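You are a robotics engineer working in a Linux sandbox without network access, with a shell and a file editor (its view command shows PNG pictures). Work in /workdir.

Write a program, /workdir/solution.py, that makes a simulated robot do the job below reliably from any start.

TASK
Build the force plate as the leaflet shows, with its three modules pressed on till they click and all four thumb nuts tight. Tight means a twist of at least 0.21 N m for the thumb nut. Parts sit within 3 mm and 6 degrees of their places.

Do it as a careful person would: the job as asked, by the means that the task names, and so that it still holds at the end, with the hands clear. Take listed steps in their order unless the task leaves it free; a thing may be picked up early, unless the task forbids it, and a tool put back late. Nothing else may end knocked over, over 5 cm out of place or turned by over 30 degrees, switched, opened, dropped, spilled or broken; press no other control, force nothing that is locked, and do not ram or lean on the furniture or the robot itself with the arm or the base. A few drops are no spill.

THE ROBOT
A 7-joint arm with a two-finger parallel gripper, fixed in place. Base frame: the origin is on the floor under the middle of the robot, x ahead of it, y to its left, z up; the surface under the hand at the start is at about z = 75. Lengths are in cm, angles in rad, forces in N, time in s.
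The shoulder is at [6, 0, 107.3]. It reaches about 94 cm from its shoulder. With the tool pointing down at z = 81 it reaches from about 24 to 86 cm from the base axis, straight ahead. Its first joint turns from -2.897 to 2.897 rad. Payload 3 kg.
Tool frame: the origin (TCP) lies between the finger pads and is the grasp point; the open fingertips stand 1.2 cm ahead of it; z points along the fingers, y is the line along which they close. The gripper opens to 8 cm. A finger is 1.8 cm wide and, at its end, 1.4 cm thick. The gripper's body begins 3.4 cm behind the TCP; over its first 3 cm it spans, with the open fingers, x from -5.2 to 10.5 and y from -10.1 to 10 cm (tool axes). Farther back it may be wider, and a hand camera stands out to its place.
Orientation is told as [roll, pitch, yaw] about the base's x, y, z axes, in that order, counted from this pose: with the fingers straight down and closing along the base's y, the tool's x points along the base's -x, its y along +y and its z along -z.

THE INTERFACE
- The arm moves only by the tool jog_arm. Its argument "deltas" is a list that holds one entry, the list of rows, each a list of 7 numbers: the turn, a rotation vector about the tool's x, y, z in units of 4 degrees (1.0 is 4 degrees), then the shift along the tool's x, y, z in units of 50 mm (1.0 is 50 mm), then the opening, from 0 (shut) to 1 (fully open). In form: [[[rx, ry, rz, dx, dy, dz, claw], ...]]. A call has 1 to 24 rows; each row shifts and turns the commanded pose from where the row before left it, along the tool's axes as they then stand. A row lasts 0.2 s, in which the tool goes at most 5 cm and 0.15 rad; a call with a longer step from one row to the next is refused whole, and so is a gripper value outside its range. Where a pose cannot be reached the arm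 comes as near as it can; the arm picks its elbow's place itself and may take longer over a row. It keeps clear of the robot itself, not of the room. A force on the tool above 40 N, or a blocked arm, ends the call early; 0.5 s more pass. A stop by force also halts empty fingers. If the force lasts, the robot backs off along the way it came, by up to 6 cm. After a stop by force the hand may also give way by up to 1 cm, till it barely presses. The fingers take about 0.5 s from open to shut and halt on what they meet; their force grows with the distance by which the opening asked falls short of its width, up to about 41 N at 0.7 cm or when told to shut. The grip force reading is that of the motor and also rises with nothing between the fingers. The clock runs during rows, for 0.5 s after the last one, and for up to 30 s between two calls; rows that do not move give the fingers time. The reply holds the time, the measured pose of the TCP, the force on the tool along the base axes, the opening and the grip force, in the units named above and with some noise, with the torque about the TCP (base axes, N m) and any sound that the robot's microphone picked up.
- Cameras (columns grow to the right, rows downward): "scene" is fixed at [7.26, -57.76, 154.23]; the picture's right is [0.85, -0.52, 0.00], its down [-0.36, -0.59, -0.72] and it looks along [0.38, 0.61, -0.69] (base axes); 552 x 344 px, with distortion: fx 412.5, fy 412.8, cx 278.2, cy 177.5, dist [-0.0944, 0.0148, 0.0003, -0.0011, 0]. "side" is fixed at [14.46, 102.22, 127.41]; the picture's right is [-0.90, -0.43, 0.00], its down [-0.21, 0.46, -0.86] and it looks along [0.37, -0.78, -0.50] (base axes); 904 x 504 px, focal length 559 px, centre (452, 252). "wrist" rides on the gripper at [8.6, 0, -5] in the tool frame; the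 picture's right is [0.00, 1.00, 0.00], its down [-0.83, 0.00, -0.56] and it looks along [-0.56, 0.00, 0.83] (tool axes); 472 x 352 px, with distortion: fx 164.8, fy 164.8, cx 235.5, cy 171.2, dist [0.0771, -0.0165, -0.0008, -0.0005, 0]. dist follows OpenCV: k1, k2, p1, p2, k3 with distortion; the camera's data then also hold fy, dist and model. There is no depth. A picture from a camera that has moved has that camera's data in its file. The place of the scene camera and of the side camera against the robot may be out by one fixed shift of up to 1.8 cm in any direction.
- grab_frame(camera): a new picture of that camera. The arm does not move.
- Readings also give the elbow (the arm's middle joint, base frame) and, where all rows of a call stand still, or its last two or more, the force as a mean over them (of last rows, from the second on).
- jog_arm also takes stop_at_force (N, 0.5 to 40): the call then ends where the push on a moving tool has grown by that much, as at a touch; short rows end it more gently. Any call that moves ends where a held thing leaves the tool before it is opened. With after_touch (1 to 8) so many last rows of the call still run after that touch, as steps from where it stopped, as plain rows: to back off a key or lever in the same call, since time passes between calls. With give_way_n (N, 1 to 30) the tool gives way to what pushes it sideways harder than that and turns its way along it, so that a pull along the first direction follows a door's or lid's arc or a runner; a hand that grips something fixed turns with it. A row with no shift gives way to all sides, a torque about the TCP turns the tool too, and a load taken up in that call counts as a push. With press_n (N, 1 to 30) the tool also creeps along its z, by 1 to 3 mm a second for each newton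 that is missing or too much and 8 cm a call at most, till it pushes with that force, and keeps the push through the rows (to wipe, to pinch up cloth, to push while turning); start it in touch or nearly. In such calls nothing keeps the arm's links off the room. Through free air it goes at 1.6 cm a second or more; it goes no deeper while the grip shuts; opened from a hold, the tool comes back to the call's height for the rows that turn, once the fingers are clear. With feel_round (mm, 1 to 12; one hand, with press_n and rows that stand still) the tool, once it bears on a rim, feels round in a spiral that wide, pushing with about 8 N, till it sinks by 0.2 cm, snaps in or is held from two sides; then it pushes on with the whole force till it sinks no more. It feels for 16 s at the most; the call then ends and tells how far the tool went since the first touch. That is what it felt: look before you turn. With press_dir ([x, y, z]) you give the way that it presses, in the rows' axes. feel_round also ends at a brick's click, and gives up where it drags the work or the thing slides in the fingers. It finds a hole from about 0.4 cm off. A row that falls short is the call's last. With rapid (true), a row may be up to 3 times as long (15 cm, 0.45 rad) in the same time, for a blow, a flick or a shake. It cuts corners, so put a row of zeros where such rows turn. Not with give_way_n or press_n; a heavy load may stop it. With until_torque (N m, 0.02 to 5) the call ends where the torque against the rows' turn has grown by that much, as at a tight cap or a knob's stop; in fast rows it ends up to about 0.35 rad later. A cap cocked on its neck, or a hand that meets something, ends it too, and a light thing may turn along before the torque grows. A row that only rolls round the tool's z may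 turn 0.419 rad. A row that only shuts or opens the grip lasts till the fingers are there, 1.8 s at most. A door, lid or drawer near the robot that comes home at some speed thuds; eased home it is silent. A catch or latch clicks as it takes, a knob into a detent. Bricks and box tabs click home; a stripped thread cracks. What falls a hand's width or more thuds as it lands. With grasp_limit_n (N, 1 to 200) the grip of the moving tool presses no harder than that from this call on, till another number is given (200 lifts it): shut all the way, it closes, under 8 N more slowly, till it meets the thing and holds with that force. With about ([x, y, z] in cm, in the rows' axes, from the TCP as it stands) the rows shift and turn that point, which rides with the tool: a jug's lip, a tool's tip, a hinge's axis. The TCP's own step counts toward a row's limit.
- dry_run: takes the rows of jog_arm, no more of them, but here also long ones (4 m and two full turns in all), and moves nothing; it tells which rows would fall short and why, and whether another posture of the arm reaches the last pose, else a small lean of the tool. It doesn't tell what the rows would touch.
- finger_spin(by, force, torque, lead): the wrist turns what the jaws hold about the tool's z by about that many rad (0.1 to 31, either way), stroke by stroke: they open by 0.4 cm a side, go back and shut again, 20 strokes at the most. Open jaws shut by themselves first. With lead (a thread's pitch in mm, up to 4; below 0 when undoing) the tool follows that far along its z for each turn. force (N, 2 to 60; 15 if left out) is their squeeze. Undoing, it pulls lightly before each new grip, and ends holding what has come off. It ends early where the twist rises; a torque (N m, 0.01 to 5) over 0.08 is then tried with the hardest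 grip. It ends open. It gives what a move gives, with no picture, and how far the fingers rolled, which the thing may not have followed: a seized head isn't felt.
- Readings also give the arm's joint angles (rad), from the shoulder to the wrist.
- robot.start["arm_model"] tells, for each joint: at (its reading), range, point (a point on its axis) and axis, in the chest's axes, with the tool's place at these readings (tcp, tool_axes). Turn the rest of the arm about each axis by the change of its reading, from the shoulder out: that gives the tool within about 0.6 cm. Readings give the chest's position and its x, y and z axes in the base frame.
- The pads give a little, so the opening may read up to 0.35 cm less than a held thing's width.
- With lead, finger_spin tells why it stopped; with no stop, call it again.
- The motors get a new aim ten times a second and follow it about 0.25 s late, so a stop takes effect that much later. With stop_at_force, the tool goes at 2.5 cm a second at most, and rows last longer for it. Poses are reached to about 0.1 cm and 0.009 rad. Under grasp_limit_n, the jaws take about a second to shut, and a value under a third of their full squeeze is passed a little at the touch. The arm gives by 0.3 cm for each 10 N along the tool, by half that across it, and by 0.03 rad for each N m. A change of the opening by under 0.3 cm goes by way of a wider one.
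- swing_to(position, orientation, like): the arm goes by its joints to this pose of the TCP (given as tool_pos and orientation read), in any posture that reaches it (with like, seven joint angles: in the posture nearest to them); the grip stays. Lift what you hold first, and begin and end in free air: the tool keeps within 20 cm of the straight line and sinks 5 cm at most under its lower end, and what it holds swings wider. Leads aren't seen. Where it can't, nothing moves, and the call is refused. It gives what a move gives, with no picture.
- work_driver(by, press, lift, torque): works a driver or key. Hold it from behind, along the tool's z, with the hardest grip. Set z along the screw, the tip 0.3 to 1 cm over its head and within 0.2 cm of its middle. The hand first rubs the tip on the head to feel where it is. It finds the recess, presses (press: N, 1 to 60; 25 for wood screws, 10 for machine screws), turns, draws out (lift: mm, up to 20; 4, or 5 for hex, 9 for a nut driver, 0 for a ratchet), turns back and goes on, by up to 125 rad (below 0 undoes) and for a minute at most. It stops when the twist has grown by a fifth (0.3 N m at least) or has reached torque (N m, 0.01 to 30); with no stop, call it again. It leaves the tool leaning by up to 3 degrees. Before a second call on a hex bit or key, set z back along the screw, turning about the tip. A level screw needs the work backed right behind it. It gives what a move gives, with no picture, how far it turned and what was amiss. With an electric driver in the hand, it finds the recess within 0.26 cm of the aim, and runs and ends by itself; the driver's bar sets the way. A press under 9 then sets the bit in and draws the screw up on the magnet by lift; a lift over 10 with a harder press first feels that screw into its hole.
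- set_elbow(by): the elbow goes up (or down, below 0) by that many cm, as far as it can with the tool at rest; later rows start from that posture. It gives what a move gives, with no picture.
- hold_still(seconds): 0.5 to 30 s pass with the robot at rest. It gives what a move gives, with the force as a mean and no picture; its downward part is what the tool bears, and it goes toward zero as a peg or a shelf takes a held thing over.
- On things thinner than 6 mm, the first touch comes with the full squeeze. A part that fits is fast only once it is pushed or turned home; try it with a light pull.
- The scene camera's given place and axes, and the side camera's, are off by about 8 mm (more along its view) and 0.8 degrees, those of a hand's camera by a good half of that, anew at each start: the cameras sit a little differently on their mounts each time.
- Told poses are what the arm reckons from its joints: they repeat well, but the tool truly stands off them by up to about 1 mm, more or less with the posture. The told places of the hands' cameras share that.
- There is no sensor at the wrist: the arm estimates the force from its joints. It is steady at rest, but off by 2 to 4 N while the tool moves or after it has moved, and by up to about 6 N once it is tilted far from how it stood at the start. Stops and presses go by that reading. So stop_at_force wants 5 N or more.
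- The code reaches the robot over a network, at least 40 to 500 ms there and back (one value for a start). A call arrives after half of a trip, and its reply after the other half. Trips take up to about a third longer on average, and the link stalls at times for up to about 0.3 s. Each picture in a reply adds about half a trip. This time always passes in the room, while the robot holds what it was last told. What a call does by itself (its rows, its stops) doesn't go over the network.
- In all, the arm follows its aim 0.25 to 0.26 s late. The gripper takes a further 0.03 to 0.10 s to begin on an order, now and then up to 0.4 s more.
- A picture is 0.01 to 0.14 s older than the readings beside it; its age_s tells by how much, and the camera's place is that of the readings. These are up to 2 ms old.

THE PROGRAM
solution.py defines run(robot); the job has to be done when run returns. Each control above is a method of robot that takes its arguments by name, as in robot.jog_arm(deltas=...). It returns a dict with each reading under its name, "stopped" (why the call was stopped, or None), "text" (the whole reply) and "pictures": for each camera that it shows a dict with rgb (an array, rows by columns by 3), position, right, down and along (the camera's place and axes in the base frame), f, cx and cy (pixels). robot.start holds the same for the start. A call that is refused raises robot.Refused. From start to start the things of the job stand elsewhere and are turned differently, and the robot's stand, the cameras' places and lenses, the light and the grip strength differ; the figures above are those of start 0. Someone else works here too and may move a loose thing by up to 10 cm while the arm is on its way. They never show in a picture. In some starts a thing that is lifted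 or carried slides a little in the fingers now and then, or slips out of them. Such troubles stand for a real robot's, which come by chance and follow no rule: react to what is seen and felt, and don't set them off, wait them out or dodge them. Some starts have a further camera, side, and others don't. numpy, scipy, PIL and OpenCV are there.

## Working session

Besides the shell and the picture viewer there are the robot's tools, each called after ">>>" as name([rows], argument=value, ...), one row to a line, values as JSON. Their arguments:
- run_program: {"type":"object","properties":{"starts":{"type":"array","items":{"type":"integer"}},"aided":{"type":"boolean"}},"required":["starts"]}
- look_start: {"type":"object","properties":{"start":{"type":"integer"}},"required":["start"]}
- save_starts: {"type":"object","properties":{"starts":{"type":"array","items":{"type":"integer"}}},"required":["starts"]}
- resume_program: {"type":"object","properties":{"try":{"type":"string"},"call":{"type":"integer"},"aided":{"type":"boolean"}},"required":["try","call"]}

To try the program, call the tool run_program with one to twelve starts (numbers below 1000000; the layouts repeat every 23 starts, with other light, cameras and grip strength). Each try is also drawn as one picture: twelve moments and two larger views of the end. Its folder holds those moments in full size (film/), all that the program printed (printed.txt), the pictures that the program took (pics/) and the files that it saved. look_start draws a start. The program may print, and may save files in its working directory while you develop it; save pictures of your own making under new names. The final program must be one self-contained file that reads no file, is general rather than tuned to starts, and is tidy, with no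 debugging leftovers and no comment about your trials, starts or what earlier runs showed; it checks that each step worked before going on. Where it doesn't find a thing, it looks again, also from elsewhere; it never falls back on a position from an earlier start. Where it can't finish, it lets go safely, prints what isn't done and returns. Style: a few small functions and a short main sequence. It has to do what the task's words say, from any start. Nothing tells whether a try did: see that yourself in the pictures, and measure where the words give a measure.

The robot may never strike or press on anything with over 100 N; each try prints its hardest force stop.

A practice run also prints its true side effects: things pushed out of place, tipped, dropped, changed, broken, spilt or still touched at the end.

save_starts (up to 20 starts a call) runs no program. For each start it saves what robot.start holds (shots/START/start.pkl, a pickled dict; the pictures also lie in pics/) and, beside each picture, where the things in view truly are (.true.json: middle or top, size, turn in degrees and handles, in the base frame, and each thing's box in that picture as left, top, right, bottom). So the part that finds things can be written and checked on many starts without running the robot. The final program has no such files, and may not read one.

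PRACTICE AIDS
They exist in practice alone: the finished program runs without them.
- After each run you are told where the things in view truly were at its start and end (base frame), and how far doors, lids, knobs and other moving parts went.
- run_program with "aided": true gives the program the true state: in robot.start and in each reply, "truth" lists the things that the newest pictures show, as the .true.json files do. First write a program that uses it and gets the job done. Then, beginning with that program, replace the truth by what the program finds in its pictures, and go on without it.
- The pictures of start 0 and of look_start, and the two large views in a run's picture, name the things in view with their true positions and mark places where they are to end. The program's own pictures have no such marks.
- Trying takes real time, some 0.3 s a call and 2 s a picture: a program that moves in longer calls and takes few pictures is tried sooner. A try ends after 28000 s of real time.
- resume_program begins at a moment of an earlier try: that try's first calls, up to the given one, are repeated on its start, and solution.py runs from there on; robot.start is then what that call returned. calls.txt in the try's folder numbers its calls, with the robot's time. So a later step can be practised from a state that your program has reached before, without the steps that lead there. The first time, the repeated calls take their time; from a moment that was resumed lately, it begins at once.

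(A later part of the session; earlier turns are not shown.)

```bash
cd /workdir; cat src/p1.py
```

```text
"""Build the force plate as its leaflet shows.

Lengths are in cm and angles in degrees. A pose is a 4 x 4 matrix in the robot's base frame;
the origin of a part is the middle of its underside.
"""
from contextlib import suppress
from dataclasses import dataclass
from functools import cached_property, lru_cache
from itertools import product, takewhile
from operator import itemgetter
from typing import NamedTuple

import cv2
import numpy as np
from numpy.linalg import inv, norm
from scipy.optimize import least_squares
from scipy.spatial.transform import Rotation

TABLE = 75.0
FIRST = itemgetter(0)


# ---------------------------------------------------------------- geometry

def shift(x=0.0, y=0.0, z=0.0):
    pose = np.eye(4)
    pose[:3, 3] = x, y, z
    return pose


def turn(x=0.0, y=0.0, z=0.0):
    pose = np.eye(4)
    pose[:3, :3] = cv2.Rodrigues(np.radians([float(x), y, z]))[0]
    return pose


def nudge(step):
    return shift(*step[:3]) @ turn(*step[3:])


def step_between(a, b):
    """The shift and the rotation vector that lead from pose a to pose b, in a's axes."""
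    pose = inv(a) @ b
    return np.r_[pose[:3, 3], Rotation.from_matrix(pose[:3, :3]).as_rotvec(degrees=True)]


def apply(pose, points):
    return np.asarray(points) @ pose[:3, :3].T + pose[:3, 3]


def heading(vector):
    return np.degrees(np.arctan2(vector[1], vector[0]))


def unit(vectors):
    return vectors / (norm(vectors, axis=-1, keepdims=True) + 1e-12)


def swing(a, b):
    """The shortest rotation vector that takes direction a to direction b."""
    axis = np.cross(a, b)
    return unit(axis) * heading((np.dot(a, b), norm(axis)))


class Prism:
    """A convex upright prism. One without height is a mark: the rim of a hole or socket."""

    def __init__(self, outline, bottom, top, smooth=False):
        self.smooth, self.mark, self.sides = smooth, top == bottom, len(outline)
        n, i = self.sides, np.arange(len(outline))
        j = (i + 1) % n
        outward = unit((outline[j] - outline) @ [[0, -1, 0], [1, 0, 0]])
        self.normals = np.vstack([outward, [0, 0, 1], [0, 0, -1]])
        self.offsets = np.r_[(outward[:, :2] * outline).sum(1), top, -bottom]
        self.corners = np.c_[np.tile(outline, (2, 1)), np.repeat([top, bottom], n)]
        self.edges = self.corners[np.r_[np.c_[i, j], np.c_[i, j] + n, np.c_[j, j + n]]]
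        self.edge_faces = np.c_[np.tile(i, 3), np.r_[np.repeat([n, n + 1], n), j]]

    def edges_facing(self, eye):
        front = (self.normals @ eye > self.offsets)[self.edge_faces]
        seen = front.any(1)
        if self.smooth:
            seen[2 * self.sides:] &= ~front[2 * self.sides:].all(1)
        if self.mark:
            seen[self.sides:] = False
            seen &= self.facing(eye) > 0
        return self.edges[seen]

    def facing(self, eye):
        """From -1 to 1: how squarely a mark faces the eye. Those at height 0 are on the underside."""
        middle = self.corners.mean(0)
        return unit(eye - middle)[2] * (1 if middle[2] else -1)

    def hides(self, eye, points, margin):
        slope = (points - eye) @ self.normals.T + 1e-12
        crossing = (self.offsets + margin - self.normals @ eye) / slope
        enter = np.where(slope < 0, crossing, 0).max(1, initial=0)
        leave = np.where(slope > 0, crossing, 1).min(1, initial=1)
        return (enter < leave) & (not self.mark)


def box(length, width, bottom, top, x=0.0, y=0.0):
    square = np.array([[1, 1], [-1, 1], [-1, -1], [1, -1]])
    return Prism(square * [length / 2, width / 2] + [x, y], bottom, top)


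def rod(width, bottom, top, x=0.0, y=0.0, sides=24):
    angles = (np.arange(sides) + 0.5) * 2 * np.pi / sides
    outline = np.c_[np.cos(angles), np.sin(angles)] * width / 2 + [x, y]
    return Prism(outline, bottom, top, smooth=True)


def hole(width, z, x=0.0, y=0.0):
    return rod(width, z, z, x, y, sides=12)


# ---------------------------------------------------------------- the kit

# Tests on the logarithms of brightness (v), red/green (r) and blue/green (b), less the table's.
COLOURS = {
    "table": lambda v, r, b: (v > -0.75) & (abs(r + 0.5 * b) < 0.025) & (b > -0.13) & (b < 0.06),
    "shade": lambda v, r, b: (v > -0.9) & (v < -0.17) & (abs(r + 0.5 * b) < 0.08) & (b > 0.2 * v - 0.08) & (b < 0.01),
    "paper": lambda v, r, b: (v > -0.25) & (r + 0.5 * b > 0.035) & (abs(r - 0.07) < 0.05) & (abs(b) < 0.07),
    "grey": lambda v, r, b: (v > -1.0) & (v < -0.1) & (r < -0.02) & (b > 0.1) & (b < 0.28),
    "blue": lambda v, r, b: (r < -0.05) & (b > 0.28),
    "green": lambda v, r, b: (v > -1.2) & (r < -0.2) & (b < 0.1),
    "orange": lambda v, r, b: (r + 0.2 * b > 0.19) & (b < -0.3),
    "yellow": lambda v, r, b: (r + 0.2 * b < 0.19) & (r > -0.1) & (r + 0.55 * b < -0.09),
    "wood": lambda v, r, b: (v > -1.1) & (abs(r + 0.55 * b) < 0.075) & (b < -0.11) & (b > -0.5),
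    "brown": lambda v, r, b: (v < -0.4) & (r > 0.1) & (r + 0.55 * b > 0.075) & (b > -0.35),
    "black": lambda v, r, b: ((v < -0.85) & (abs(r) < 0.14) & (abs(b - 0.05) < 0.22)
                              & ((b > 0.02) | (v < 0.62 * cv2.erode(v, np.ones((15, 15)))))),
    "white": lambda v, r, b: (v > -0.3) & (b + 0.6 * r > 0.042) & (abs(r) < 0.12) & (b > 0),
    "red": lambda v, r, b: (r > 0.4) & (b > -0.35),
    "steel": lambda v, r, b: (v > -1.2) & (r + 0.6 * b > 0.025) & (r > -0.045) & (b > -0.15),
}
# How tall a thing of each colour stands on the table.
HEIGHTS = {"steel": 2.2, "white": 2.6, "grey": 1.2, "brown": 1.2, "green": 1.8, "wood": 2.6,
           "yellow": 3.0, "orange": 3.0, "black": 3.7, "blue": 4.0, "table": 0.0, "shade": 0.0}

STUDS = list(product((-10.5, 10.5), (-4.2, 4.2)))
SENSOR_HOLES = [(-10.5, 0.0), (10.5, 0.0)]
PEG_HOLES = list(product((-3.6, 3.6), (-3.05, 3.05)))
FACES = (turn(), turn(y=90), turn(x=180), turn(x=90))
ON_TABLE = (2, 2, 0.03, 0.2, 0.2, 20)
ANY_WAY = (2, 2, 2, 10, 10, 20)


@dataclass(eq=False)
class Kind:
    name: str
    colour: str
    shape: list                 # prisms, the body first
    grips: tuple = ()           # (x, z, heading of the closing line, width), the best first
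    entry: float = 0.0          # how far it sinks once it has met its stud, hole or fence
    faces: tuple = FACES        # the ways it can come to rest, upright first
    play: tuple = ON_TABLE      # how freely it shifts and turns where it lies
    aslant: float = 51.0        # how far the fingers may lean against it as it is put in
    thread: float = 0.0         # how far above its seat it rests till it is screwed down
    coloured: int = 1           # so many of the prisms have the colour
    round: bool = False
    slender: bool = False       # it may lie as well as stand
    clicks: bool = False
    fenced: bool = False        # it lies between the pegs and the handles, with some play

    def __post_init__(self):
        self.corners = np.vstack([prism.corners for prism in self.shape])
        self.hull = np.vstack([prism.corners for prism in self.shape[:self.coloured]])
        self.middle, self.size = (self.hull.min(0) + self.hull.max(0)) / 2, np.ptp(self.hull, axis=0)
        self.bounds = [(self.corners.min(0) + self.corners.max(0)) / 2], np.ptp([self.corners], axis=1) / 2
        self.rests = [shift(z=max(-self.lowest(face), 0)) @ face for face in self.faces[:4 - self.round]]
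        self.perch = 0.2 + self.thread + 0.3 * self.clicks      # its greatest height when set on its seat
        self.spins = [turn(z=angle) for angle in range(0, 360, 15 if self.round else 180)]

    def lowest(self, pose):
        return apply(pose, self.corners)[:, 2].min()

    def moved(self, pose, motion):
        """The pose after a motion about the part's middle, in the robot's axes."""
        middle = shift(*apply(pose, self.middle))
        return middle @ motion @ inv(middle) @ pose

    def settling(self, pose):
        """The rotation vector that takes the part onto its nearest face."""
        ups = [pose[:3, :3] @ (rest @ spin)[2, :3] for rest in self.rests for spin in self.spins]
        return swing(max(ups, key=itemgetter(2)), (0, 0, 1))


class Step(NamedTuple):
    kind: Kind
    host: Kind                  # what carries the part
    seat: np.ndarray            # its pose there


LEAFLET = Kind("leaflet", "paper", [box(30.2, 42, -0.2, 0, x=16.4)], faces=(turn(y=-60),))
BASE = Kind("base", "grey",
            [box(27, 19, 0.3, 1.2), box(3.32, 1.31, 1.2, 1.98, 0, 2),
             box(3.84, 1.06, 1.2, 1.98, -4.2, -7.4), box(1.86, 1.48, 1.2, 1.98, 4.2, -7.4)]
            + [rod(0.74, 1.2, 5.2, x, y + 2, sides=12) for x, y in STUDS])
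AMPLIFIER = Kind("amplifier module", "green", [box(5, 3.6, 0, 1.8), box(3.4, 1.4, 0, 0)],
                 ((0, 1.5, 90, 3.6), (0, 1.5, 0, 5.0)), entry=0.8, clicks=True)
BATTERY = Kind("battery module", "orange", [box(5.2, 2.6, 0, 3), box(3.9, 1.15, 0, 0)],
               ((0, 2.2, 0, 5.2), (0, 2.2, 90, 2.6)), entry=0.8, clicks=True)
RADIO = Kind("radio module", "white", [box(3.4, 2.6, 0, 2.6), box(1.95, 1.55, 0, 0)],
             ((0, 2.0, 0, 3.4), (0, 2.0, 90, 2.6)), entry=0.8, clicks=True)
RING = Kind("load ring", "steel", [rod(3.4, 0, 2.2), hole(0.85, 2.2), hole(0.85, 0)],
            ((0, 1.5, 0, 3.4),), entry=4.0, round=True)
DECK = Kind("deck plate", "blue",
            [box(25, 11.6, 0, 0.6)] + [box(1.2, 3, 0.6, 3.2, x) for x in (-6.35, 6.35)]
            + [hole(0.9, 0.6, x, y) for x, y in STUDS + SENSOR_HOLES + PEG_HOLES],
            ((-6.35, 2.1, 0, 1.2), (6.35, 2.1, 0, 1.2)), entry=1.8, faces=(shift(z=2.2),), play=ANY_WAY)
NUT = Kind("thumb nut", "yellow", [rod(2.96, 0.5, 1.6), rod(1.8, 0, 0.5), hole(0.85, 1.6), hole(0.85, 0)],
           ((0, 1.5, 0, 2.9),), entry=0.45, aslant=3, thread=0.78, coloured=2, round=True)
SENSOR = Kind("vibration sensor", "yellow", [rod(1.62, 1.65, 4.2), rod(1.9, 1.2, 1.65), rod(0.75, 0, 1.2)],
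              ((0, 3.3, 0, 1.65),), entry=1.2, faces=(turn(), turn(y=93), turn(x=180)),
              aslant=65, round=True, slender=True)
PEG = Kind("fence peg", "black", [rod(1.38, 1.3, 3.62), rod(0.75, 0, 1.3)],
           ((0, 2.9, 0, 1.35),), entry=1.3, aslant=65, round=True, slender=True)
BOARD = Kind("backing board", "brown", [box(11.2, 4.4, 0, 1.2)], ((0, 1.5, 90, 4.4),), entry=2.6, fenced=True)
PINE = Kind("pine test piece", "wood", [box(11.2, 4.4, 0, 4.4)], ((0, 3.2, 90, 4.4), (0, 4.5, 90, 4.4)),
            entry=1.4, fenced=True)

HOSTS = {BASE: np.eye(4), DECK: shift(0, 2, 3.4)}
THREAD_PITCH = 0.125
TIGHT = 0.21                    # N m

# The leaflet's steps, in their order.
STEPS = ([Step(AMPLIFIER, BASE, shift(0, 2, 1.2))]
         + [Step(RING, BASE, shift(x, y + 2, 1.2)) for x, y in STUDS]
         + [Step(DECK, BASE, HOSTS[DECK])]
         + [Step(NUT, DECK, shift(x, y, 0.6)) for x, y in STUDS]
         + [Step(SENSOR, DECK, shift(x, y, -0.6)) for x, y in SENSOR_HOLES]
         + [Step(PEG, DECK, shift(x, y, -0.7)) for x, y in PEG_HOLES]
         + [Step(BOARD, DECK, shift(z=0.6)), Step(PINE, DECK, shift(z=1.8))]
         + [Step(BATTERY, BASE, shift(-4.2, -7.4, 1.2)), Step(RADIO, BASE, shift(4.2, -7.4, 1.2))])


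# ---------------------------------------------------------------- seeing

CAMERA = shift(8.63, 0, -5.09) @ turn(y=-34.2) @ turn(z=90)


def fingers(gap):
    """Prisms that cover the gripper in a picture, in the tool's frame."""
    return [box(4.2, 20.2, -5, -3.3)] + [prism for side in (-1, 1)
            for prism in (box(2.1, 1.8, -0.9, 1.2, 0, side * (gap / 2 + 0.7)),
                          box(2.1, 1.8, -1.8, -0.6, 0, side * (gap / 2 + 1.4)),
                          box(2.4, 2.0, -4.0, -1.4, 0, side * (gap / 2 + 1.8)))]


@lru_cache(maxsize=None)
def pixel_rays(rows, columns, fx, fy, cx, cy, distortion):
    pixels = np.dstack(np.meshgrid(np.arange(columns) + 0.5, np.arange(rows) + 0.5))
    matrix = np.array([[fx, 0, cx], [0, fy, cy], [0, 0, 1]])
    flat = cv2.undistortPoints(pixels.reshape(-1, 1, 2), matrix, np.array(distortion))
    return np.dstack([flat.reshape(rows, columns, 2), np.ones((rows, columns))])


def grown(mask, pixels):
    return cv2.dilate(np.uint8(mask), np.ones((2 * pixels + 1,) * 2)) > 0


class View:
    """A picture of the wrist camera, with the poses of the camera and of the tool."""

    def __init__(self, picture, gap, correction, table_tone=None):
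        self.told = shift(*picture["position"])
        axes = np.transpose([picture[axis] for axis in ("right", "down", "along")])
        self.told[:3, :3] = Rotation.from_matrix(axes).as_matrix()
        self.tool = self.told @ inv(CAMERA)
        self.lens = (picture["f"], picture.get("fy", picture["f"]), picture["cx"], picture["cy"],
                     tuple(picture.get("dist", np.zeros(5))))
        self.rgb = np.float32(picture["rgb"])
        self.size = np.array(self.rgb.shape[1::-1])
        self.fingers = fingers(gap)
        self.table_tone = table_tone
        self.over_base = True       # where the picture may show the base
        self.correct(correction)

    def correct(self, correction):
        self.camera = self.told @ correction
        self.open = ~self.cover(self.fingers, self.tool)
        self.labels = {}

    def pixels(self, points):
        fx, fy, cx, cy, (k1, k2, p1, p2, _) = self.lens
        local = (points - self.camera[:3, 3]) @ self.camera[:3, :3]
        x, y = local[:, :2].T / np.maximum(local[:, 2], 0.1)
        r = np.minimum(x * x + y * y, 4)
        gain = 1 + k1 * r + k2 * r * r
        return np.transpose([(x * gain + 2 * p1 * x * y + p2 * (r + 2 * x * x)) * fx + cx - 0.5,
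                             (y * gain + 2 * p2 * x * y + p1 * (r + 2 * y * y)) * fy + cy - 0.5])

    @cached_property
    def slopes(self):
        """For each pixel, how far its ray runs while it sinks by 1 cm."""
        rays = pixel_rays(*self.rgb.shape[:2], *self.lens) @ self.camera[:3, :3].T
        return np.float32(rays / np.maximum(-rays[..., 2:], 1e-3))

    def ground(self, where, z):
        """The points at height z that the pixels show."""
        return self.camera[:3, 3] + self.slopes[where] * np.expand_dims(self.camera[2, 3] - z, -1)

    def outline(self, corners, pose):
        return cv2.convexHull(np.float32(self.pixels(apply(pose, corners))).clip(-2000, 2000))[:, 0]

    def cover(self, shape, pose):
        mask = np.zeros(self.rgb.shape[:2], np.uint8)
        for prism in shape:
            cv2.fillConvexPoly(mask, np.int32(self.outline(prism.corners, pose).round()), 1)
        return mask > 0

    @cached_property
    def tones(self):
        """Brightness and hue of each pixel against the table around it."""
        log = np.log(cv2.GaussianBlur(self.rgb, (0, 0), 0.7) + 8)
        tone = log @ np.float32([[0, 1, 0], [1, -1, -1], [0, 0, 1]])
        plain = cv2.morphologyEx(log, cv2.MORPH_GRADIENT, np.ones((5, 5))).max(2) < 0.08
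        plain &= self.open & (norm(self.slopes, axis=2) < 2.2)
        if self.table_tone is None:
            bright = tone[..., 0] > np.percentile(tone[plain][:, 0], 95) - 0.25
< truncated lines 323-333 >
...  mask = COLOURS[colour](*self.tones) & self.open
        if colour == "steel":
            mask = self.shows("red") | (mask | self.shows("grey")) & ~self.bare_base
        return mask

    @cached_property
    def bare_base(self):
        """Where the base shows. Steel is brighter than it, or less blue."""
        plate = self.shows("grey") & self.over_base
        if not plate.any():
            return plate
        v, r, b = (tone - np.median(tone[plate]) for tone in self.tones)
        return self.over_base & (v > -0.5) & (v < 0.23) & (abs(r) < 0.1) & (b > np.minimum(0.15 * v, 0) - 0.06)

    def label(self, colour):
        """Per pixel: 0 hidden, 1 something else, 2 a surface that parts lie on, 3 this colour."""
        if colour not in self.labels:
            own = cv2.medianBlur(np.uint8(self.shows(colour)), 3)
            backdrop = self.shows("table") | self.shows("grey") | self.shows("blue") | self.bare_base
            self.labels[colour] = np.uint8(np.where(own, 3, 1 + backdrop) * self.open)
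        return self.labels[colour]


def overlap(view, kind, pose):
    """From 0 to 1: how well the part's outline matches a patch of its colour."""
    if (apply(inv(view.camera) @ pose, kind.hull)[:, 2] < 2).any():
        return 0.0
    outline = view.outline(kind.hull, pose)
    area = cv2.contourArea(outline)
    rim = int(np.clip(0.3 * area ** 0.5, 2, 12))
    low, high = np.int32(np.clip([outline.min(0) - rim, outline.max(0) + rim + 2], 0, view.size))
    if (high <= low).any():
        return 0.0
    zone = np.zeros((high - low)[::-1], np.uint8)
    spokes = outline - (outline.min(0) + outline.max(0)) / 2
    polygon = np.int32((outline - 0.5 * spokes / norm(spokes, axis=1, keepdims=True) - low) * 16)
    cv2.polylines(zone, [polygon], True, 4, 2 * rim, shift=4)
    cv2.fillConvexPoly(zone, polygon, 8, shift=4)
    zone += view.label(kind.colour)[low[1]:high[1], low[0]:high[0]]
    _, around, inside = np.bincount(zone.ravel(), minlength=12).reshape(3, 4)
    match = inside[3] / (max(inside[1:].sum(), 0.6 * area) + around[3] + 1)
    return match * min(1.0, around[2] / (0.4 * around[1:].sum() + 1))


def climb(score, pose, kind, play=None):
    """Shift and turn a part, in ever smaller steps, while its score rises: (score, pose)."""
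    stride = np.r_[[kind.size.max() / 6] * 3, 8, 8, 8] * (np.array(play or kind.play) > 1)
    if kind.round and abs(pose[2, 2]) > 0.9:
        stride[5] = 0
    steps = [sign * step for step in np.diag(stride) if step.any() for sign in (1, -1)]
    best = score(pose)
    for scale in 0.5 ** np.arange(6 if kind.size.max() > 20 else 4):
        improved = True
        while improved:
            improved = False
            for step in steps:
                trial = kind.moved(pose, nudge(step * scale))
                value = score(trial)
                if value > best:
                    best, pose, improved = value, trial, True
    return best, pose


def spot(view, kind, radius=80, floor=lambda point: TABLE, fallen=False):
    """Rough (score, pose) for each patch of colour that could be a part of this kind."""
    found = []
    own = np.uint8(view.label(kind.colour) == 3)
    for contour in cv2.findContours(own, cv2.RETR_EXTERNAL, cv2.CHAIN_APPROX_SIMPLE)[0]:
        if cv2.contourArea(contour) < 2 * np.sort(kind.size)[1:].prod():
            continue
        patch = cv2.drawContours(np.zeros_like(own), [contour], 0, 1, -1)
        depth = cv2.distanceTransform(np.pad(patch, 1), cv2.DIST_L2, 3)[1:-1, 1:-1]
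        core = depth > 0.8 * depth.max()
        z = max(floor(view.ground(core, TABLE + height).mean(0)) for height in (2, 5))
        for rest in kind.rests if fallen else kind.rests[:1 + kind.slender]:
            middle = apply(rest, kind.middle)
            point = np.median(view.ground(core, z + middle[2]), axis=0)
            if norm((point - view.camera[:3, 3])[:2]) > radius:
                continue
            yaws = range(0, 360, 20) if abs(rest[2, 2]) < 0.9 else [0] if kind.round else range(0, 180, 20)
            trials = [shift(*point) @ turn(z=yaw) @ shift(*-middle) @ rest for yaw in yaws]
            scores = [overlap(view, kind, trial) for trial in trials]
            if max(scores) > 0.15:
                found.append(climb(lambda pose: overlap(view, kind, pose), trials[np.argmax(scores)], kind))
    return sorted(found, key=FIRST, reverse=True)


def edge_points(view, shape, pose, others):
    """Points on the edges that the camera can see, in the part's frame, and their directions."""
    eye = apply(inv(pose), view.camera[:3, 3])
    start, end = np.vstack([prism.edges_facing(eye) for prism in shape]).transpose(1, 0, 2)
    lengths = norm(view.pixels(apply(pose, start)) - view.pixels(apply(pose, end)), axis=1)
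    counts = np.int32(np.clip(lengths / 2.5, 1, 60))
    along = np.repeat(end - start, counts, axis=0)
    share = np.concatenate([(np.arange(count) + 0.5) / count for count in counts])
    points = np.repeat(start, counts, axis=0) + along * share[:, None]
    pixels = view.pixels(apply(pose, points))
    seen = (pixels > 5).all(1) & (pixels < view.size - (6, 18)).all(1)
    blinds = [(shape, pose, -0.03), (view.fingers, view.tool, 0)]
    for prisms, place, margin in blinds + [(kind.shape, place, 0.2) for kind, place in others]:
        local = inv(place) @ pose
        for prism in prisms:
            seen &= ~prism.hides(apply(local, eye), apply(local, points), margin)
    return points[seen], along[seen]


def find_edges(view, shape, pose, others, reach):
    """Search across each edge point that has no other edge beside it: (points, pixels found, normals, weights)."""
    def clear_of(rivals, room):
        across, beside = (abs(axis @ rivals.T - (axis * pixels).sum(1)[:, None]) for axis in (normal, tangent))
        return ~((across < room) & (beside < room / 2) & (across > 0.5 * beside + 0.2)).any(1)

    points, along = edge_points(view, shape, pose, others)
    pixels = view.pixels(apply(pose, points))
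    tangent = unit(view.pixels(apply(pose, points + 1e-3 * along)) - pixels)
    normal = tangent @ [[0, 1], [-1, 0]]
    alone = clear_of(pixels, 3)
    for kind, place in (item for item in others if item[0] in HOSTS):
        alone &= clear_of(view.pixels(apply(place, edge_points(view, kind.shape[:1], place, ())[0])), reach + 2)
    points, pixels, tangent, normal = points[alone], pixels[alone], tangent[alone], normal[alone]
    if not len(points):
        return points, pixels, normal, np.zeros(0)
    offsets = np.arange(-reach - 1, reach + 1.01, 0.25)
    lines = pixels[:, None] + offsets[:, None] * normal[:, None]
    profile = np.mean([cv2.remap(view.rgb, np.float32(lines + k * tangent[:, None]), None, cv2.INTER_CUBIC)
                       for k in (-0.9, 0, 0.9)], axis=0).clip(4) ** 1.5
    change = profile[:, 6:] - profile[:, :-6]
    contrast = norm(1.8 * change - 0.8 * change.mean(2, keepdims=True), axis=2)
    contrast *= 5.3 / profile.mean((1, 2))[:, None] ** (2 / 3)
    before, here, after, offsets = contrast[:, :-2], contrast[:, 1:-1], contrast[:, 2:], offsets[4:-4]
    peaks = here * ((here > before) & (here >= after) & (here > 8))
    best = np.arange(len(points)), (peaks * np.exp(-0.5 * (offsets / reach) ** 2)).argmax(1)
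    fine = ((before - after)[best] / ((before - 2 * here + after)[best] - 1e-6)).clip(-1, 1) / 8
    return points, pixels + normal * (offsets[best[1]] + fine)[:, None], normal, np.minimum(peaks[best] / 30, 1)


def misses(view, pose, edges):
    points, pixels, normal, _ = edges
    return ((view.pixels(apply(pose, points)) - pixels) * normal).sum(1)


def fit(views, kind, pose, play, others=(), reaches=(6, 4, 2.5, 2)):
    """Lay the part's edges on those in the pictures: (share of the edges that match, pose).

    play tells how far it may shift along and turn about each of the robot's axes.
    """
    pivot = shift(*apply(pose, kind.middle))
    rest, x = inv(pivot) @ pose, np.zeros(6)

    def placed(x):
        return pivot @ nudge(x * play) @ rest

    def errors(x):
        return np.concatenate([0.5 * x] + [misses(view, placed(x), found) * found[3] for view, found in edges])

    for reach in reaches:
        edges = [(view, find_edges(view, kind.shape, placed(x), others, reach)) for view in views]
        x = least_squares(errors, x, loss="soft_l1", f_scale=reach / 5, max_nfev=15).x
    hits = np.concatenate([(abs(misses(view, placed(x), found)) < 1) & (found[3] > 0) for view, found in edges])
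    return hits.sum() / (len(hits) + 3), placed(x)


def refit(views, kind, pose, play, others=()):
    """Like fit, for a part that may be a centimetre or two from the given pose."""
    near = fit(views, kind, pose, np.multiply(play, 0.3), others, (5, 3, 2))
    return near if near[0] > 0.6 else max(near, fit(views, kind, pose, play, others, (20, 12, 7, 4, 2)), key=FIRST)


def hollows(views, kind, pose):
    """From 0 to 1, for each hole or socket in sight: how clearly it is darker than its surroundings."""
    found = []
    for mark in (prism for prism in kind.shape if prism.mark and kind is not DECK):
        facing, view = max(((mark.facing(apply(inv(pose), view.camera[:3, 3])), view) for view in views), key=FIRST)
        if facing > 0.4:
            rims = mark.corners * (0.3, 0.3, 1), mark.corners + 0.5 * unit(mark.corners * (1, 1, 0))
            pixels = np.float32([view.pixels(apply(pose, rim)) for rim in rims])
            inner, outer = np.median(cv2.remap(view.rgb, pixels, None, cv2.INTER_LINEAR).mean(2), axis=1) + 1
            found.append(np.clip(2.2 * (1 - inner / outer), 0, 1))
    return found


def drilled(view, kind, pose):
    """Whether there are dark holes within the outline, as in the wooden rack."""
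    inside = cv2.erode(np.uint8(view.cover(kind.shape, pose) & view.open), np.ones((13, 13)))
    dark = cv2.morphologyEx(view.tones[0], cv2.MORPH_BLACKHAT, np.ones((13, 13))) > 0.7
    return (dark & inside).sum() > 0.005 * inside.sum()


def recognise(view, kind, radius, floor, fallen):
    """(score, pose) for the parts of this kind in a view, judged by their colour and their edges."""
    found = []
    for score, rough in spot(view, kind, radius, floor, fallen)[:20 if fallen else 10]:
        for half in (0, 180) if abs(rough[2, 2]) < 0.5 else (0,):
            edges, pose = fit([view], kind, kind.moved(rough, turn(z=half)), kind.play,
                              reaches=(8, 5, 3, 2) if kind is DECK else (3, 2))
            for darkness in hollows([view], kind, pose):
                edges = (edges + 2 * darkness) / 3
            if kind is PINE and drilled(view, kind, pose):
                edges /= 4
            found.append((edges * (score + overlap(view, kind, pose)) / 2, pose))
    found.sort(key=FIRST, reverse=True)
    middles = [apply(pose, kind.middle) for _, pose in found]
    return [item for k, item in enumerate(found) if all(norm((middles[k] - other)[:2]) > 1.8 for other in middles[:k])]


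def study(views, kind, guess, floor):
    """(score, pose) of a part that may lie or lean any way, from views all round it."""
    def silhouette(pose):
        return np.mean([overlap(view, kind, pose) for view in views])

    def likelihood(edges, pose):
        handy = pose[:3, 2] @ unit((0, 0, 3 * TABLE) - pose[:3, 3])
        odd = np.interp(kind.lowest(pose) - floor, (-0.6, 0, 0.6), (10, 0, 5)) + (norm(kind.settling(pose)) > 8)
        return silhouette(pose) + edges + 0.5 * np.mean(hollows(views, kind, pose) or 0.5) + 0.04 * (handy - odd)

    def fitted(pose, play=ANY_WAY):
        edges, pose = fit(views, kind, pose, play)
        return edges, pose @ turn(z=heading(-pose[2]) * kind.round)

    def at_rest(pose):
        pose = kind.moved(pose, turn(*kind.settling(pose)))
        return fitted(shift(z=floor - kind.lowest(pose)) @ pose, ON_TABLE)

    centre, middle = shift(*kind.middle), shift(*apply(climb(silhouette, guess, kind, ANY_WAY)[1], kind.middle))
    trials = sorted((middle @ turn(z=yaw) @ turn(y=pitch) @ turn(x=roll) @ inv(centre)
                     for yaw, pitch, roll in product(range(0, 360, 30), (0, 45, 90), (0, 45, 90))), key=silhouette)
    roughs = sorted((climb(silhouette, trial, kind, ANY_WAY) for trial in trials[:-30:-3]), key=FIRST)[-3:]
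    rolls = (0,) if kind is DECK else (0, 90, 180, 270)
    starts = [rough @ centre @ turn(x=roll) @ inv(centre) for _, rough in roughs + [(0, guess)] for roll in rolls]
    edges, pose = max([*map(fitted, starts), *map(at_rest, starts[-8:])], key=lambda item: likelihood(*item))
    level = norm(kind.settling(pose)) < 8 and kind.size.max() < 10
    possible = kind.lowest(pose) > floor - 1.4
    return edges * silhouette(pose) * possible, kind.moved(pose, turn(*kind.settling(pose) * level))


def right_way_round(views, base):
    def agreement(pose):
        return sum(fit([view], BASE, pose, [1] * 5 + [3], reaches=(12, 8, 5, 3))[0] for view in views)

    return max((base, base @ turn(z=180)), key=agreement)


def calibrate(views, base):
    """Find how the camera truly sits on the hand from views of the base: (correction, base)."""
    play = np.array([0.5, 0.5, 0.5, 0.5, 0.5, 0.5, 2, 2, 10])

    def placed(x):
        step = x * play
        for view in views:
            view.camera = view.told @ nudge(step[:6])
        return base @ shift(*step[6:8]) @ turn(z=step[8])

    def errors(x):
        pose = placed(x)
        return np.concatenate([0.5 * x] + [misses(view, pose, found) * found[3] for view, found in edges])

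    x = np.zeros(9)
    for reach in (3, 2):
        pose, edges = placed(x), []
        for view in views:
            rough = climb(lambda trial: overlap(view, BASE, trial), pose, BASE)[1]
            close = fit([view], BASE, rough, [1] * 5 + [3], reaches=(12, 8, 5, 3))[1]
            edges.append((view, find_edges(view, BASE.shape, close, (), reach)))
        x = least_squares(errors, x, loss="soft_l1", f_scale=reach / 5).x
    return nudge((x * play)[:6]), placed(x)


def find_leaflet(views, near):
    """(score, pose) of the leaflet, which leans back from the robot somewhere on the table."""
    def votes(view):
        paper = cv2.medianBlur(np.uint8(view.shows("paper")), 3)
        sheet = cv2.morphologyEx(paper, cv2.MORPH_CLOSE, np.ones((25, 25)))
        ink = cv2.morphologyEx(view.tones[0], cv2.MORPH_BLACKHAT, np.ones((9, 9))) * sheet > 0.15
        printed = sheet & grown(ink, 8)
        return (1.5 * printed - 0.5 - 0.5 * view.shows("table")) * view.open

    def score(pose):
        return sum(vote[view.cover(LEAFLET.shape, pose)].sum() for view, vote in voters)

    voters = [(view, votes(view)) for view in views]
    trials = [turn(z=heading(near) + side) @ shift(distance, 0, TABLE) @ turn(z=yaw) @ LEAFLET.rests[0]
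              for side, distance, yaw in product(range(-48, 49, 8), range(55, 110, 8), (-25, 0, 25))]
    trials.sort(key=score, reverse=True)
    return max((climb(score, trial, LEAFLET) for trial in trials[:6]), key=FIRST)
```

```bash
cd /workdir; cat src/p2.py
```

```text
# ---------------------------------------------------------------- planning

SHOULDER = np.array([6.0, 0.0, 107.3])
DOWN = turn(y=180)
CRUISE = TABLE + 14             # here the tool and its load pass over everything but the leaflet
SKYLINE = TABLE + 7.1           # only the leaflet and the test piece, once in place, stand higher
LEANS = range(-30, 51, 10)      # how far the hand can lean over the table, about its closing line
TWISTS = (-90, 180)             # the easy range of the hand's heading against the arm's
DETOUR = 8                      # the cost of setting a part down to take it anew, the first time
BARRED = 1000                   # the cost of a pose that must not be taken


def to_polar(tool):
    """Azimuth, radius and height about the shoulder, twist, and two angles of lean."""
    spoke = tool[:2, 3] - SHOULDER[:2]
    local = turn(z=-heading(spoke)) @ tool
    lean = swing((0, 0, -1), local[:3, 2])
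    twist = heading(-(turn(*-lean) @ local)[:, 0])
    return np.array([heading(spoke), norm(spoke), tool[2, 3], (twist + 135) % 360 - 135, *lean[:2]])


def from_polar(azimuth, radius, z, twist=0.0, lean_x=0.0, lean_y=0.0):
    place = shift(*SHOULDER[:2]) @ turn(z=azimuth) @ shift(radius, 0, z)
    return place @ turn(lean_x, lean_y) @ turn(z=twist) @ DOWN


@lru_cache(maxsize=None)
def hand_boxes(gap):
    """Centres and half sizes of boxes round the fingers (the first six), gripper, camera and wrist."""
    spans = [((-0.9, side * gap / 2, back), (0.9, side * (gap / 2 + thickness), front))
             for back, front, thickness in ((-0.6, 1.2, 1.4), (-1.5, -0.6, 2.0), (-3.4, -1.5, 2.6))
             for side in (-1, 1)]
    spans += [((-2.1, -10.1, -6), (2.1, 10.1, -3.4)), ((-3.1, -10.3, -10), (3.1, 10.3, -6)),
              ((-5.3, -1.7, -7.8), (-2, 1.7, -4.4)), ((7.4, -1.8, -7), (10.3, 1.8, -4.6)),
              ((2, -1.8, -10.5), (11, 1.8, -6)), ((-4.6, -4.6, -16), (4.6, 4.6, -10)),
              ((-6.5, -6.5, -29), (6.5, 6.5, -15))]
    return np.mean(spans, axis=1), np.ptp(spans, axis=1) / 2


def distances(points, pose, boxes):
    """How far each point is from the nearest of the boxes; below zero if it is inside."""
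    beyond = abs(apply(inv(pose), points)[:, None] - boxes[0]) - boxes[1]
    return (norm(beyond.clip(0), axis=2) + beyond.max(2).clip(None, 0)).min(1)


def lows(pose, boxes):
    """The height of each box's lowest corner."""
    return apply(pose, boxes[0])[:, 2] - boxes[1] @ abs(pose[2, :3])


def tip_height(tool, opening):
    return tool[2, 3] - abs(tool[2, :3]) @ (0.9, opening / 2 + 1, 1.2)


def crowding(clutter, tool, opening):
    """The cost of bringing the hand down to this pose among loose things."""
    room = np.min([distances(clutter, shift(z=z) @ tool, hand_boxes(opening)) for z in (0, 1.5)], axis=0)
    lack = np.sort((0.7 - room).clip(0) ** 2)
    return lack.sum() + 8 * lack[-4:].sum()


def strain(tool):
    """The cost of a pose that stretches or folds the arm, or winds the wrist up."""
    line = apply(tool, (0, 0, -20.7)) - SHOULDER
    along = line @ tool[:3, 2]
    wrist = along, np.sqrt(line @ line - along ** 2) - 8.8
    stretch, wound = norm(wrist), abs(to_polar(tool)[3] - np.mean(TWISTS))
    if not 21 < stretch < 71.6 or wound > 162:
        return BARRED
    bend = heading(wrist) - 12 - np.degrees(np.arccos((stretch ** 2 + 39.3 ** 2 - 32.7 ** 2) / (78.6 * stretch)))
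    return (0.3 * max(stretch - 68, 0) ** 2 + 0.1 * max(28 - stretch, 0) ** 2
            + 0.005 * max(5 - bend, 0) ** 2 + (wound / 140) ** 6 + BARRED * (bend < -28))


def droop(tool):
    """The cost of a lean that may bring the end of the forearm down on the work."""
    return 1.5 * max(norm(to_polar(tool)[4:] - (0, 10)) - 48, 0)


def surface(shape, pose):
    """Points on the tops of the prisms, at most about 1 cm apart."""
    points = []
    for prism in (prism for prism in shape if not prism.mark):
        if prism.smooth:
            points.append(prism.corners[:prism.sides:2])
        else:
            low, high = prism.corners.min(0), prism.corners.max(0)
            xs, ys = (np.linspace(low[k], high[k], int(high[k] - low[k]) + 2) for k in (0, 1))
            points.append(list(product(xs, ys, [high[2]])))
    return apply(pose, np.vstack(points))


@dataclass
class Grasp:
    kind: Kind
    tool: np.ndarray            # where the tool takes the part
    held: np.ndarray            # the part's pose in the tool's frame
    width: float
    opening: float
    cost: float


def closing_lines(kind, pose):
    """(cost, point, direction, width) for each way of closing the fingers on a part at this pose."""
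    if pose[2, 2] > 0.9:
        return [(0.3 * rank, apply(pose, (x, 0, z)), (pose @ spin @ turn(z=line))[:3, 0], width)
                for rank, (x, z, line, width) in enumerate(kind.grips) for spin in kind.spins]
    lines = []
    for axis, sign in product((1, 2) if kind.round else (0, 1, 2), (1, -1)):
        point, width = kind.bounds[0][0], np.ptp(kind.corners[:, axis])
        if kind.slender and axis == 1:
            point, width = (0, 0, kind.grips[0][1]), kind.grips[0][3]
        if abs(pose[2, axis]) < 0.6 and width < 6:
            lines.append((3 * kind.round * (axis == 2), apply(pose, point), sign * pose[:3, axis], width))
    return lines


def grasps(kind, pose, floor):
    """The ways to take a part that rests at this pose on a surface of this height, plainest first.

    A lean about the closing line stays in the grip. A skew across it, a yaw, or a place to one
    side of the part is taken up by the part as the fingers shut.
    """
    def cost(line, lean, skew, yaw, room, side):
        return line[0] + 0.08 * abs(lean) + 0.8 * abs(skew) + 0.25 * abs(yaw) + 1.5 * (1.6 - room) + 6 * abs(side)

    sides = (0,) if kind.slender and pose[2, 2] > 0.9 else (0, -1, 1)
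    yaws = (0, -22, 22, -44, 44) if kind.slender and abs(pose[2, 2]) < 0.5 else (0,)
    styles = [style for line in closing_lines(kind, pose)
              for style in product([line], LEANS, range(-24, 25, 4), yaws if line[3] < 2 else (0,), (1.6, 0.8), sides)]
    for style in sorted(styles, key=lambda style: cost(*style)):
        (_, point, line, width), lean, skew, yaw, room, side = style
        square, across = np.eye(4), unit(np.cross(line, (0, 0, -1)))
        square[:3, :3] = np.transpose([across, line, np.cross(across, line)])
        tool, yawed = (shift(*point) @ turn(z=angle) @ square @ turn(y=lean) for angle in (0, yaw))
        needed = width + room + 0.04 * abs(skew) + 0.05 * abs(yaw)
        aslant, opening = yawed @ shift(y=side * (8 - needed) / 2) @ turn(x=skew), 8.0 if side else needed
        lift = shift(z=max(floor + (0.15 if kind.slender else 0.3) - tip_height(aslant, opening), 0))
        if lift[2, 3] < (0.9 if pose[2, 2] > 0.9 else 1.3):
            yield Grasp(kind, lift @ aslant, inv(lift @ tool) @ pose, width, opening, cost(*style))


def route(start, goal, height, widest):
    """Tool poses up to a height, round the shoulder within a radius, and down to the goal."""
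    first, last = to_polar(start), to_polar(goal)
    stops = np.array([first, first, first, last, last, last])
    stops[1:5, 2] = stops[1:5, 2].clip(height)
    stops[2:4, 1] = stops[2:4, 1].clip(None, widest)
    poses = []
    for a, b in zip(stops, stops[1:]):
        azimuth, radius, z, twist, *lean = b - a
        length = norm([np.radians(azimuth) * max(a[1], b[1]), radius, z])
        count = int(np.ceil(max(length / 4, norm([azimuth + twist, *lean]) / 7.5) - 0.05))
        poses += [from_polar(*state) for state in np.linspace(a, b, count + 1)[1:]]
    return poses[:-1] + [goal]


# ---------------------------------------------------------------- moving

class Setback(Exception):
    """A step went wrong and may be tried again."""


class Moved(Setback):
    """Somebody has moved the part."""


class Missing(Exception):
    """A part is nowhere to be seen."""


class Arm:
    def __init__(self, robot):
        self.robot = robot
        self.reading = robot.start
        self.aim = self.tool        # the commanded pose, about which the tool hunts a little
        self.opening = 8.0
        self.load = None            # the grasp of what is in the hand
        self.sounds = ""

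    @property
    def tool(self):
        rotation = Rotation.from_euler("xyz", self.reading["orientation"]).as_rotvec(degrees=True)
        return shift(*self.reading["tool_pos"]) @ turn(*rotation) @ DOWN

    @property
    def gap(self):
        return self.reading["finger_gap"]

    @property
    def twist(self):
        return to_polar(self.aim)[3]

    @property
    def other_twist(self):
        return self.twist + (90 if self.twist < np.mean(TWISTS) else -90)

    def rows(self, steps):
        return [[[float(value) for value in (*step[3:] / 4, *step[:3] / 5, self.opening / 8)] for step in steps]]

    def jog(self, steps, **options):
        """Run steps in the tool's axes; tell why they were stopped, if they were."""
        for first in range(0, len(steps), 24):
            self.reading = self.robot.jog_arm(deltas=self.rows(steps[first:first + 24]), **options)
            self.sounds += str(self.reading.get("heard", ""))
            for step in steps[first:first + 24]:
                self.aim = self.aim @ nudge(step)
            error, stopped = step_between(self.aim, self.tool), self.reading["stopped"]
            astray = stopped or norm(error[:3]) > 0.25 or norm(error[3:]) > 1.5
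            self.aim = self.tool if astray else self.aim @ nudge(0.25 * error)
            if self.load and (self.gap < self.load.width - 0.55 or "left the tool" in str(stopped)):
                self.load = None
                raise Setback("it slipped out of the fingers")
            if any(key.startswith("out of reach") for key in self.reading):
                raise Setback("the arm has come to the end of its reach")
            if stopped:
                break
        return stopped

    def take_posture(self, reading):
        """Go by the joints to the pose and the posture of an earlier reading."""
        self.reading = self.robot.swing_to(position=reading["tool_pos"], orientation=reading["orientation"],
                                           like=reading["joint angles"])
        self.aim = self.tool

    def follow(self, poses, speed=24.0, **options):
        steps, start = [], self.aim
        for goal in poses:
            whole = step_between(start, goal)
            count = int(max(norm(whole[:3]) / (0.2 * speed), norm(whole[3:]) / 8.4)) + 1
            steps += [step_between(nudge(whole * k / count), nudge(whole * (k + 1) / count)) for k in range(count)]
            start = goal
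        return self.jog(steps, **options)

    def can_follow(self, poses):
        poses = [self.aim] + poses[::-(len(poses) // 24 + 1)][::-1]
        steps = [step_between(a, b) for a, b in zip(poses, poses[1:])]
        return "would fall short" not in self.robot.dry_run(deltas=self.rows(steps))

    def rise(self, height, speed=10):
        self.follow([shift(z=height) @ self.aim], speed)

    def lower(self, goal, force, speed=2.5):
        """Go down to the goal unless something is in the way; how far it stayed short."""
        self.follow([goal], speed, stop_at_force=force)
        return self.tool[2, 3] - goal[2, 3]

    def set_opening(self, opening):
        self.opening = min(opening, 8.0)
        return self.jog(np.zeros((1, 6)))

    def release(self):
        self.load = None
        self.set_opening(self.gap + 0.9)
        self.rise(5)

    def press(self, force, steps=np.zeros((4, 6)), **options):
        """Push straight down with this force, then take the push off; the tool's height at its deepest."""
        self.jog(steps, press_n=force, press_dir=(-self.tool[2, :3]).tolist(), **options)
        deepest = self.tool
        if not self.reading["stopped"]:
            self.rise(0.03 * force)
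        self.aim[2, 3] = deepest[2, 3]
        return deepest[2, 3]

    def twist_to(self, twist, sink=0.0, stride=23.5, **options):
        """Roll about the tool's own axis, sinking by so much for each full turn."""
        angle = self.twist - twist
        count = int(abs(angle) / stride) + 1
        return self.jog(np.tile([0, 0, sink * angle / 360, 0, 0, angle], (count, 1)) / count, **options)
```

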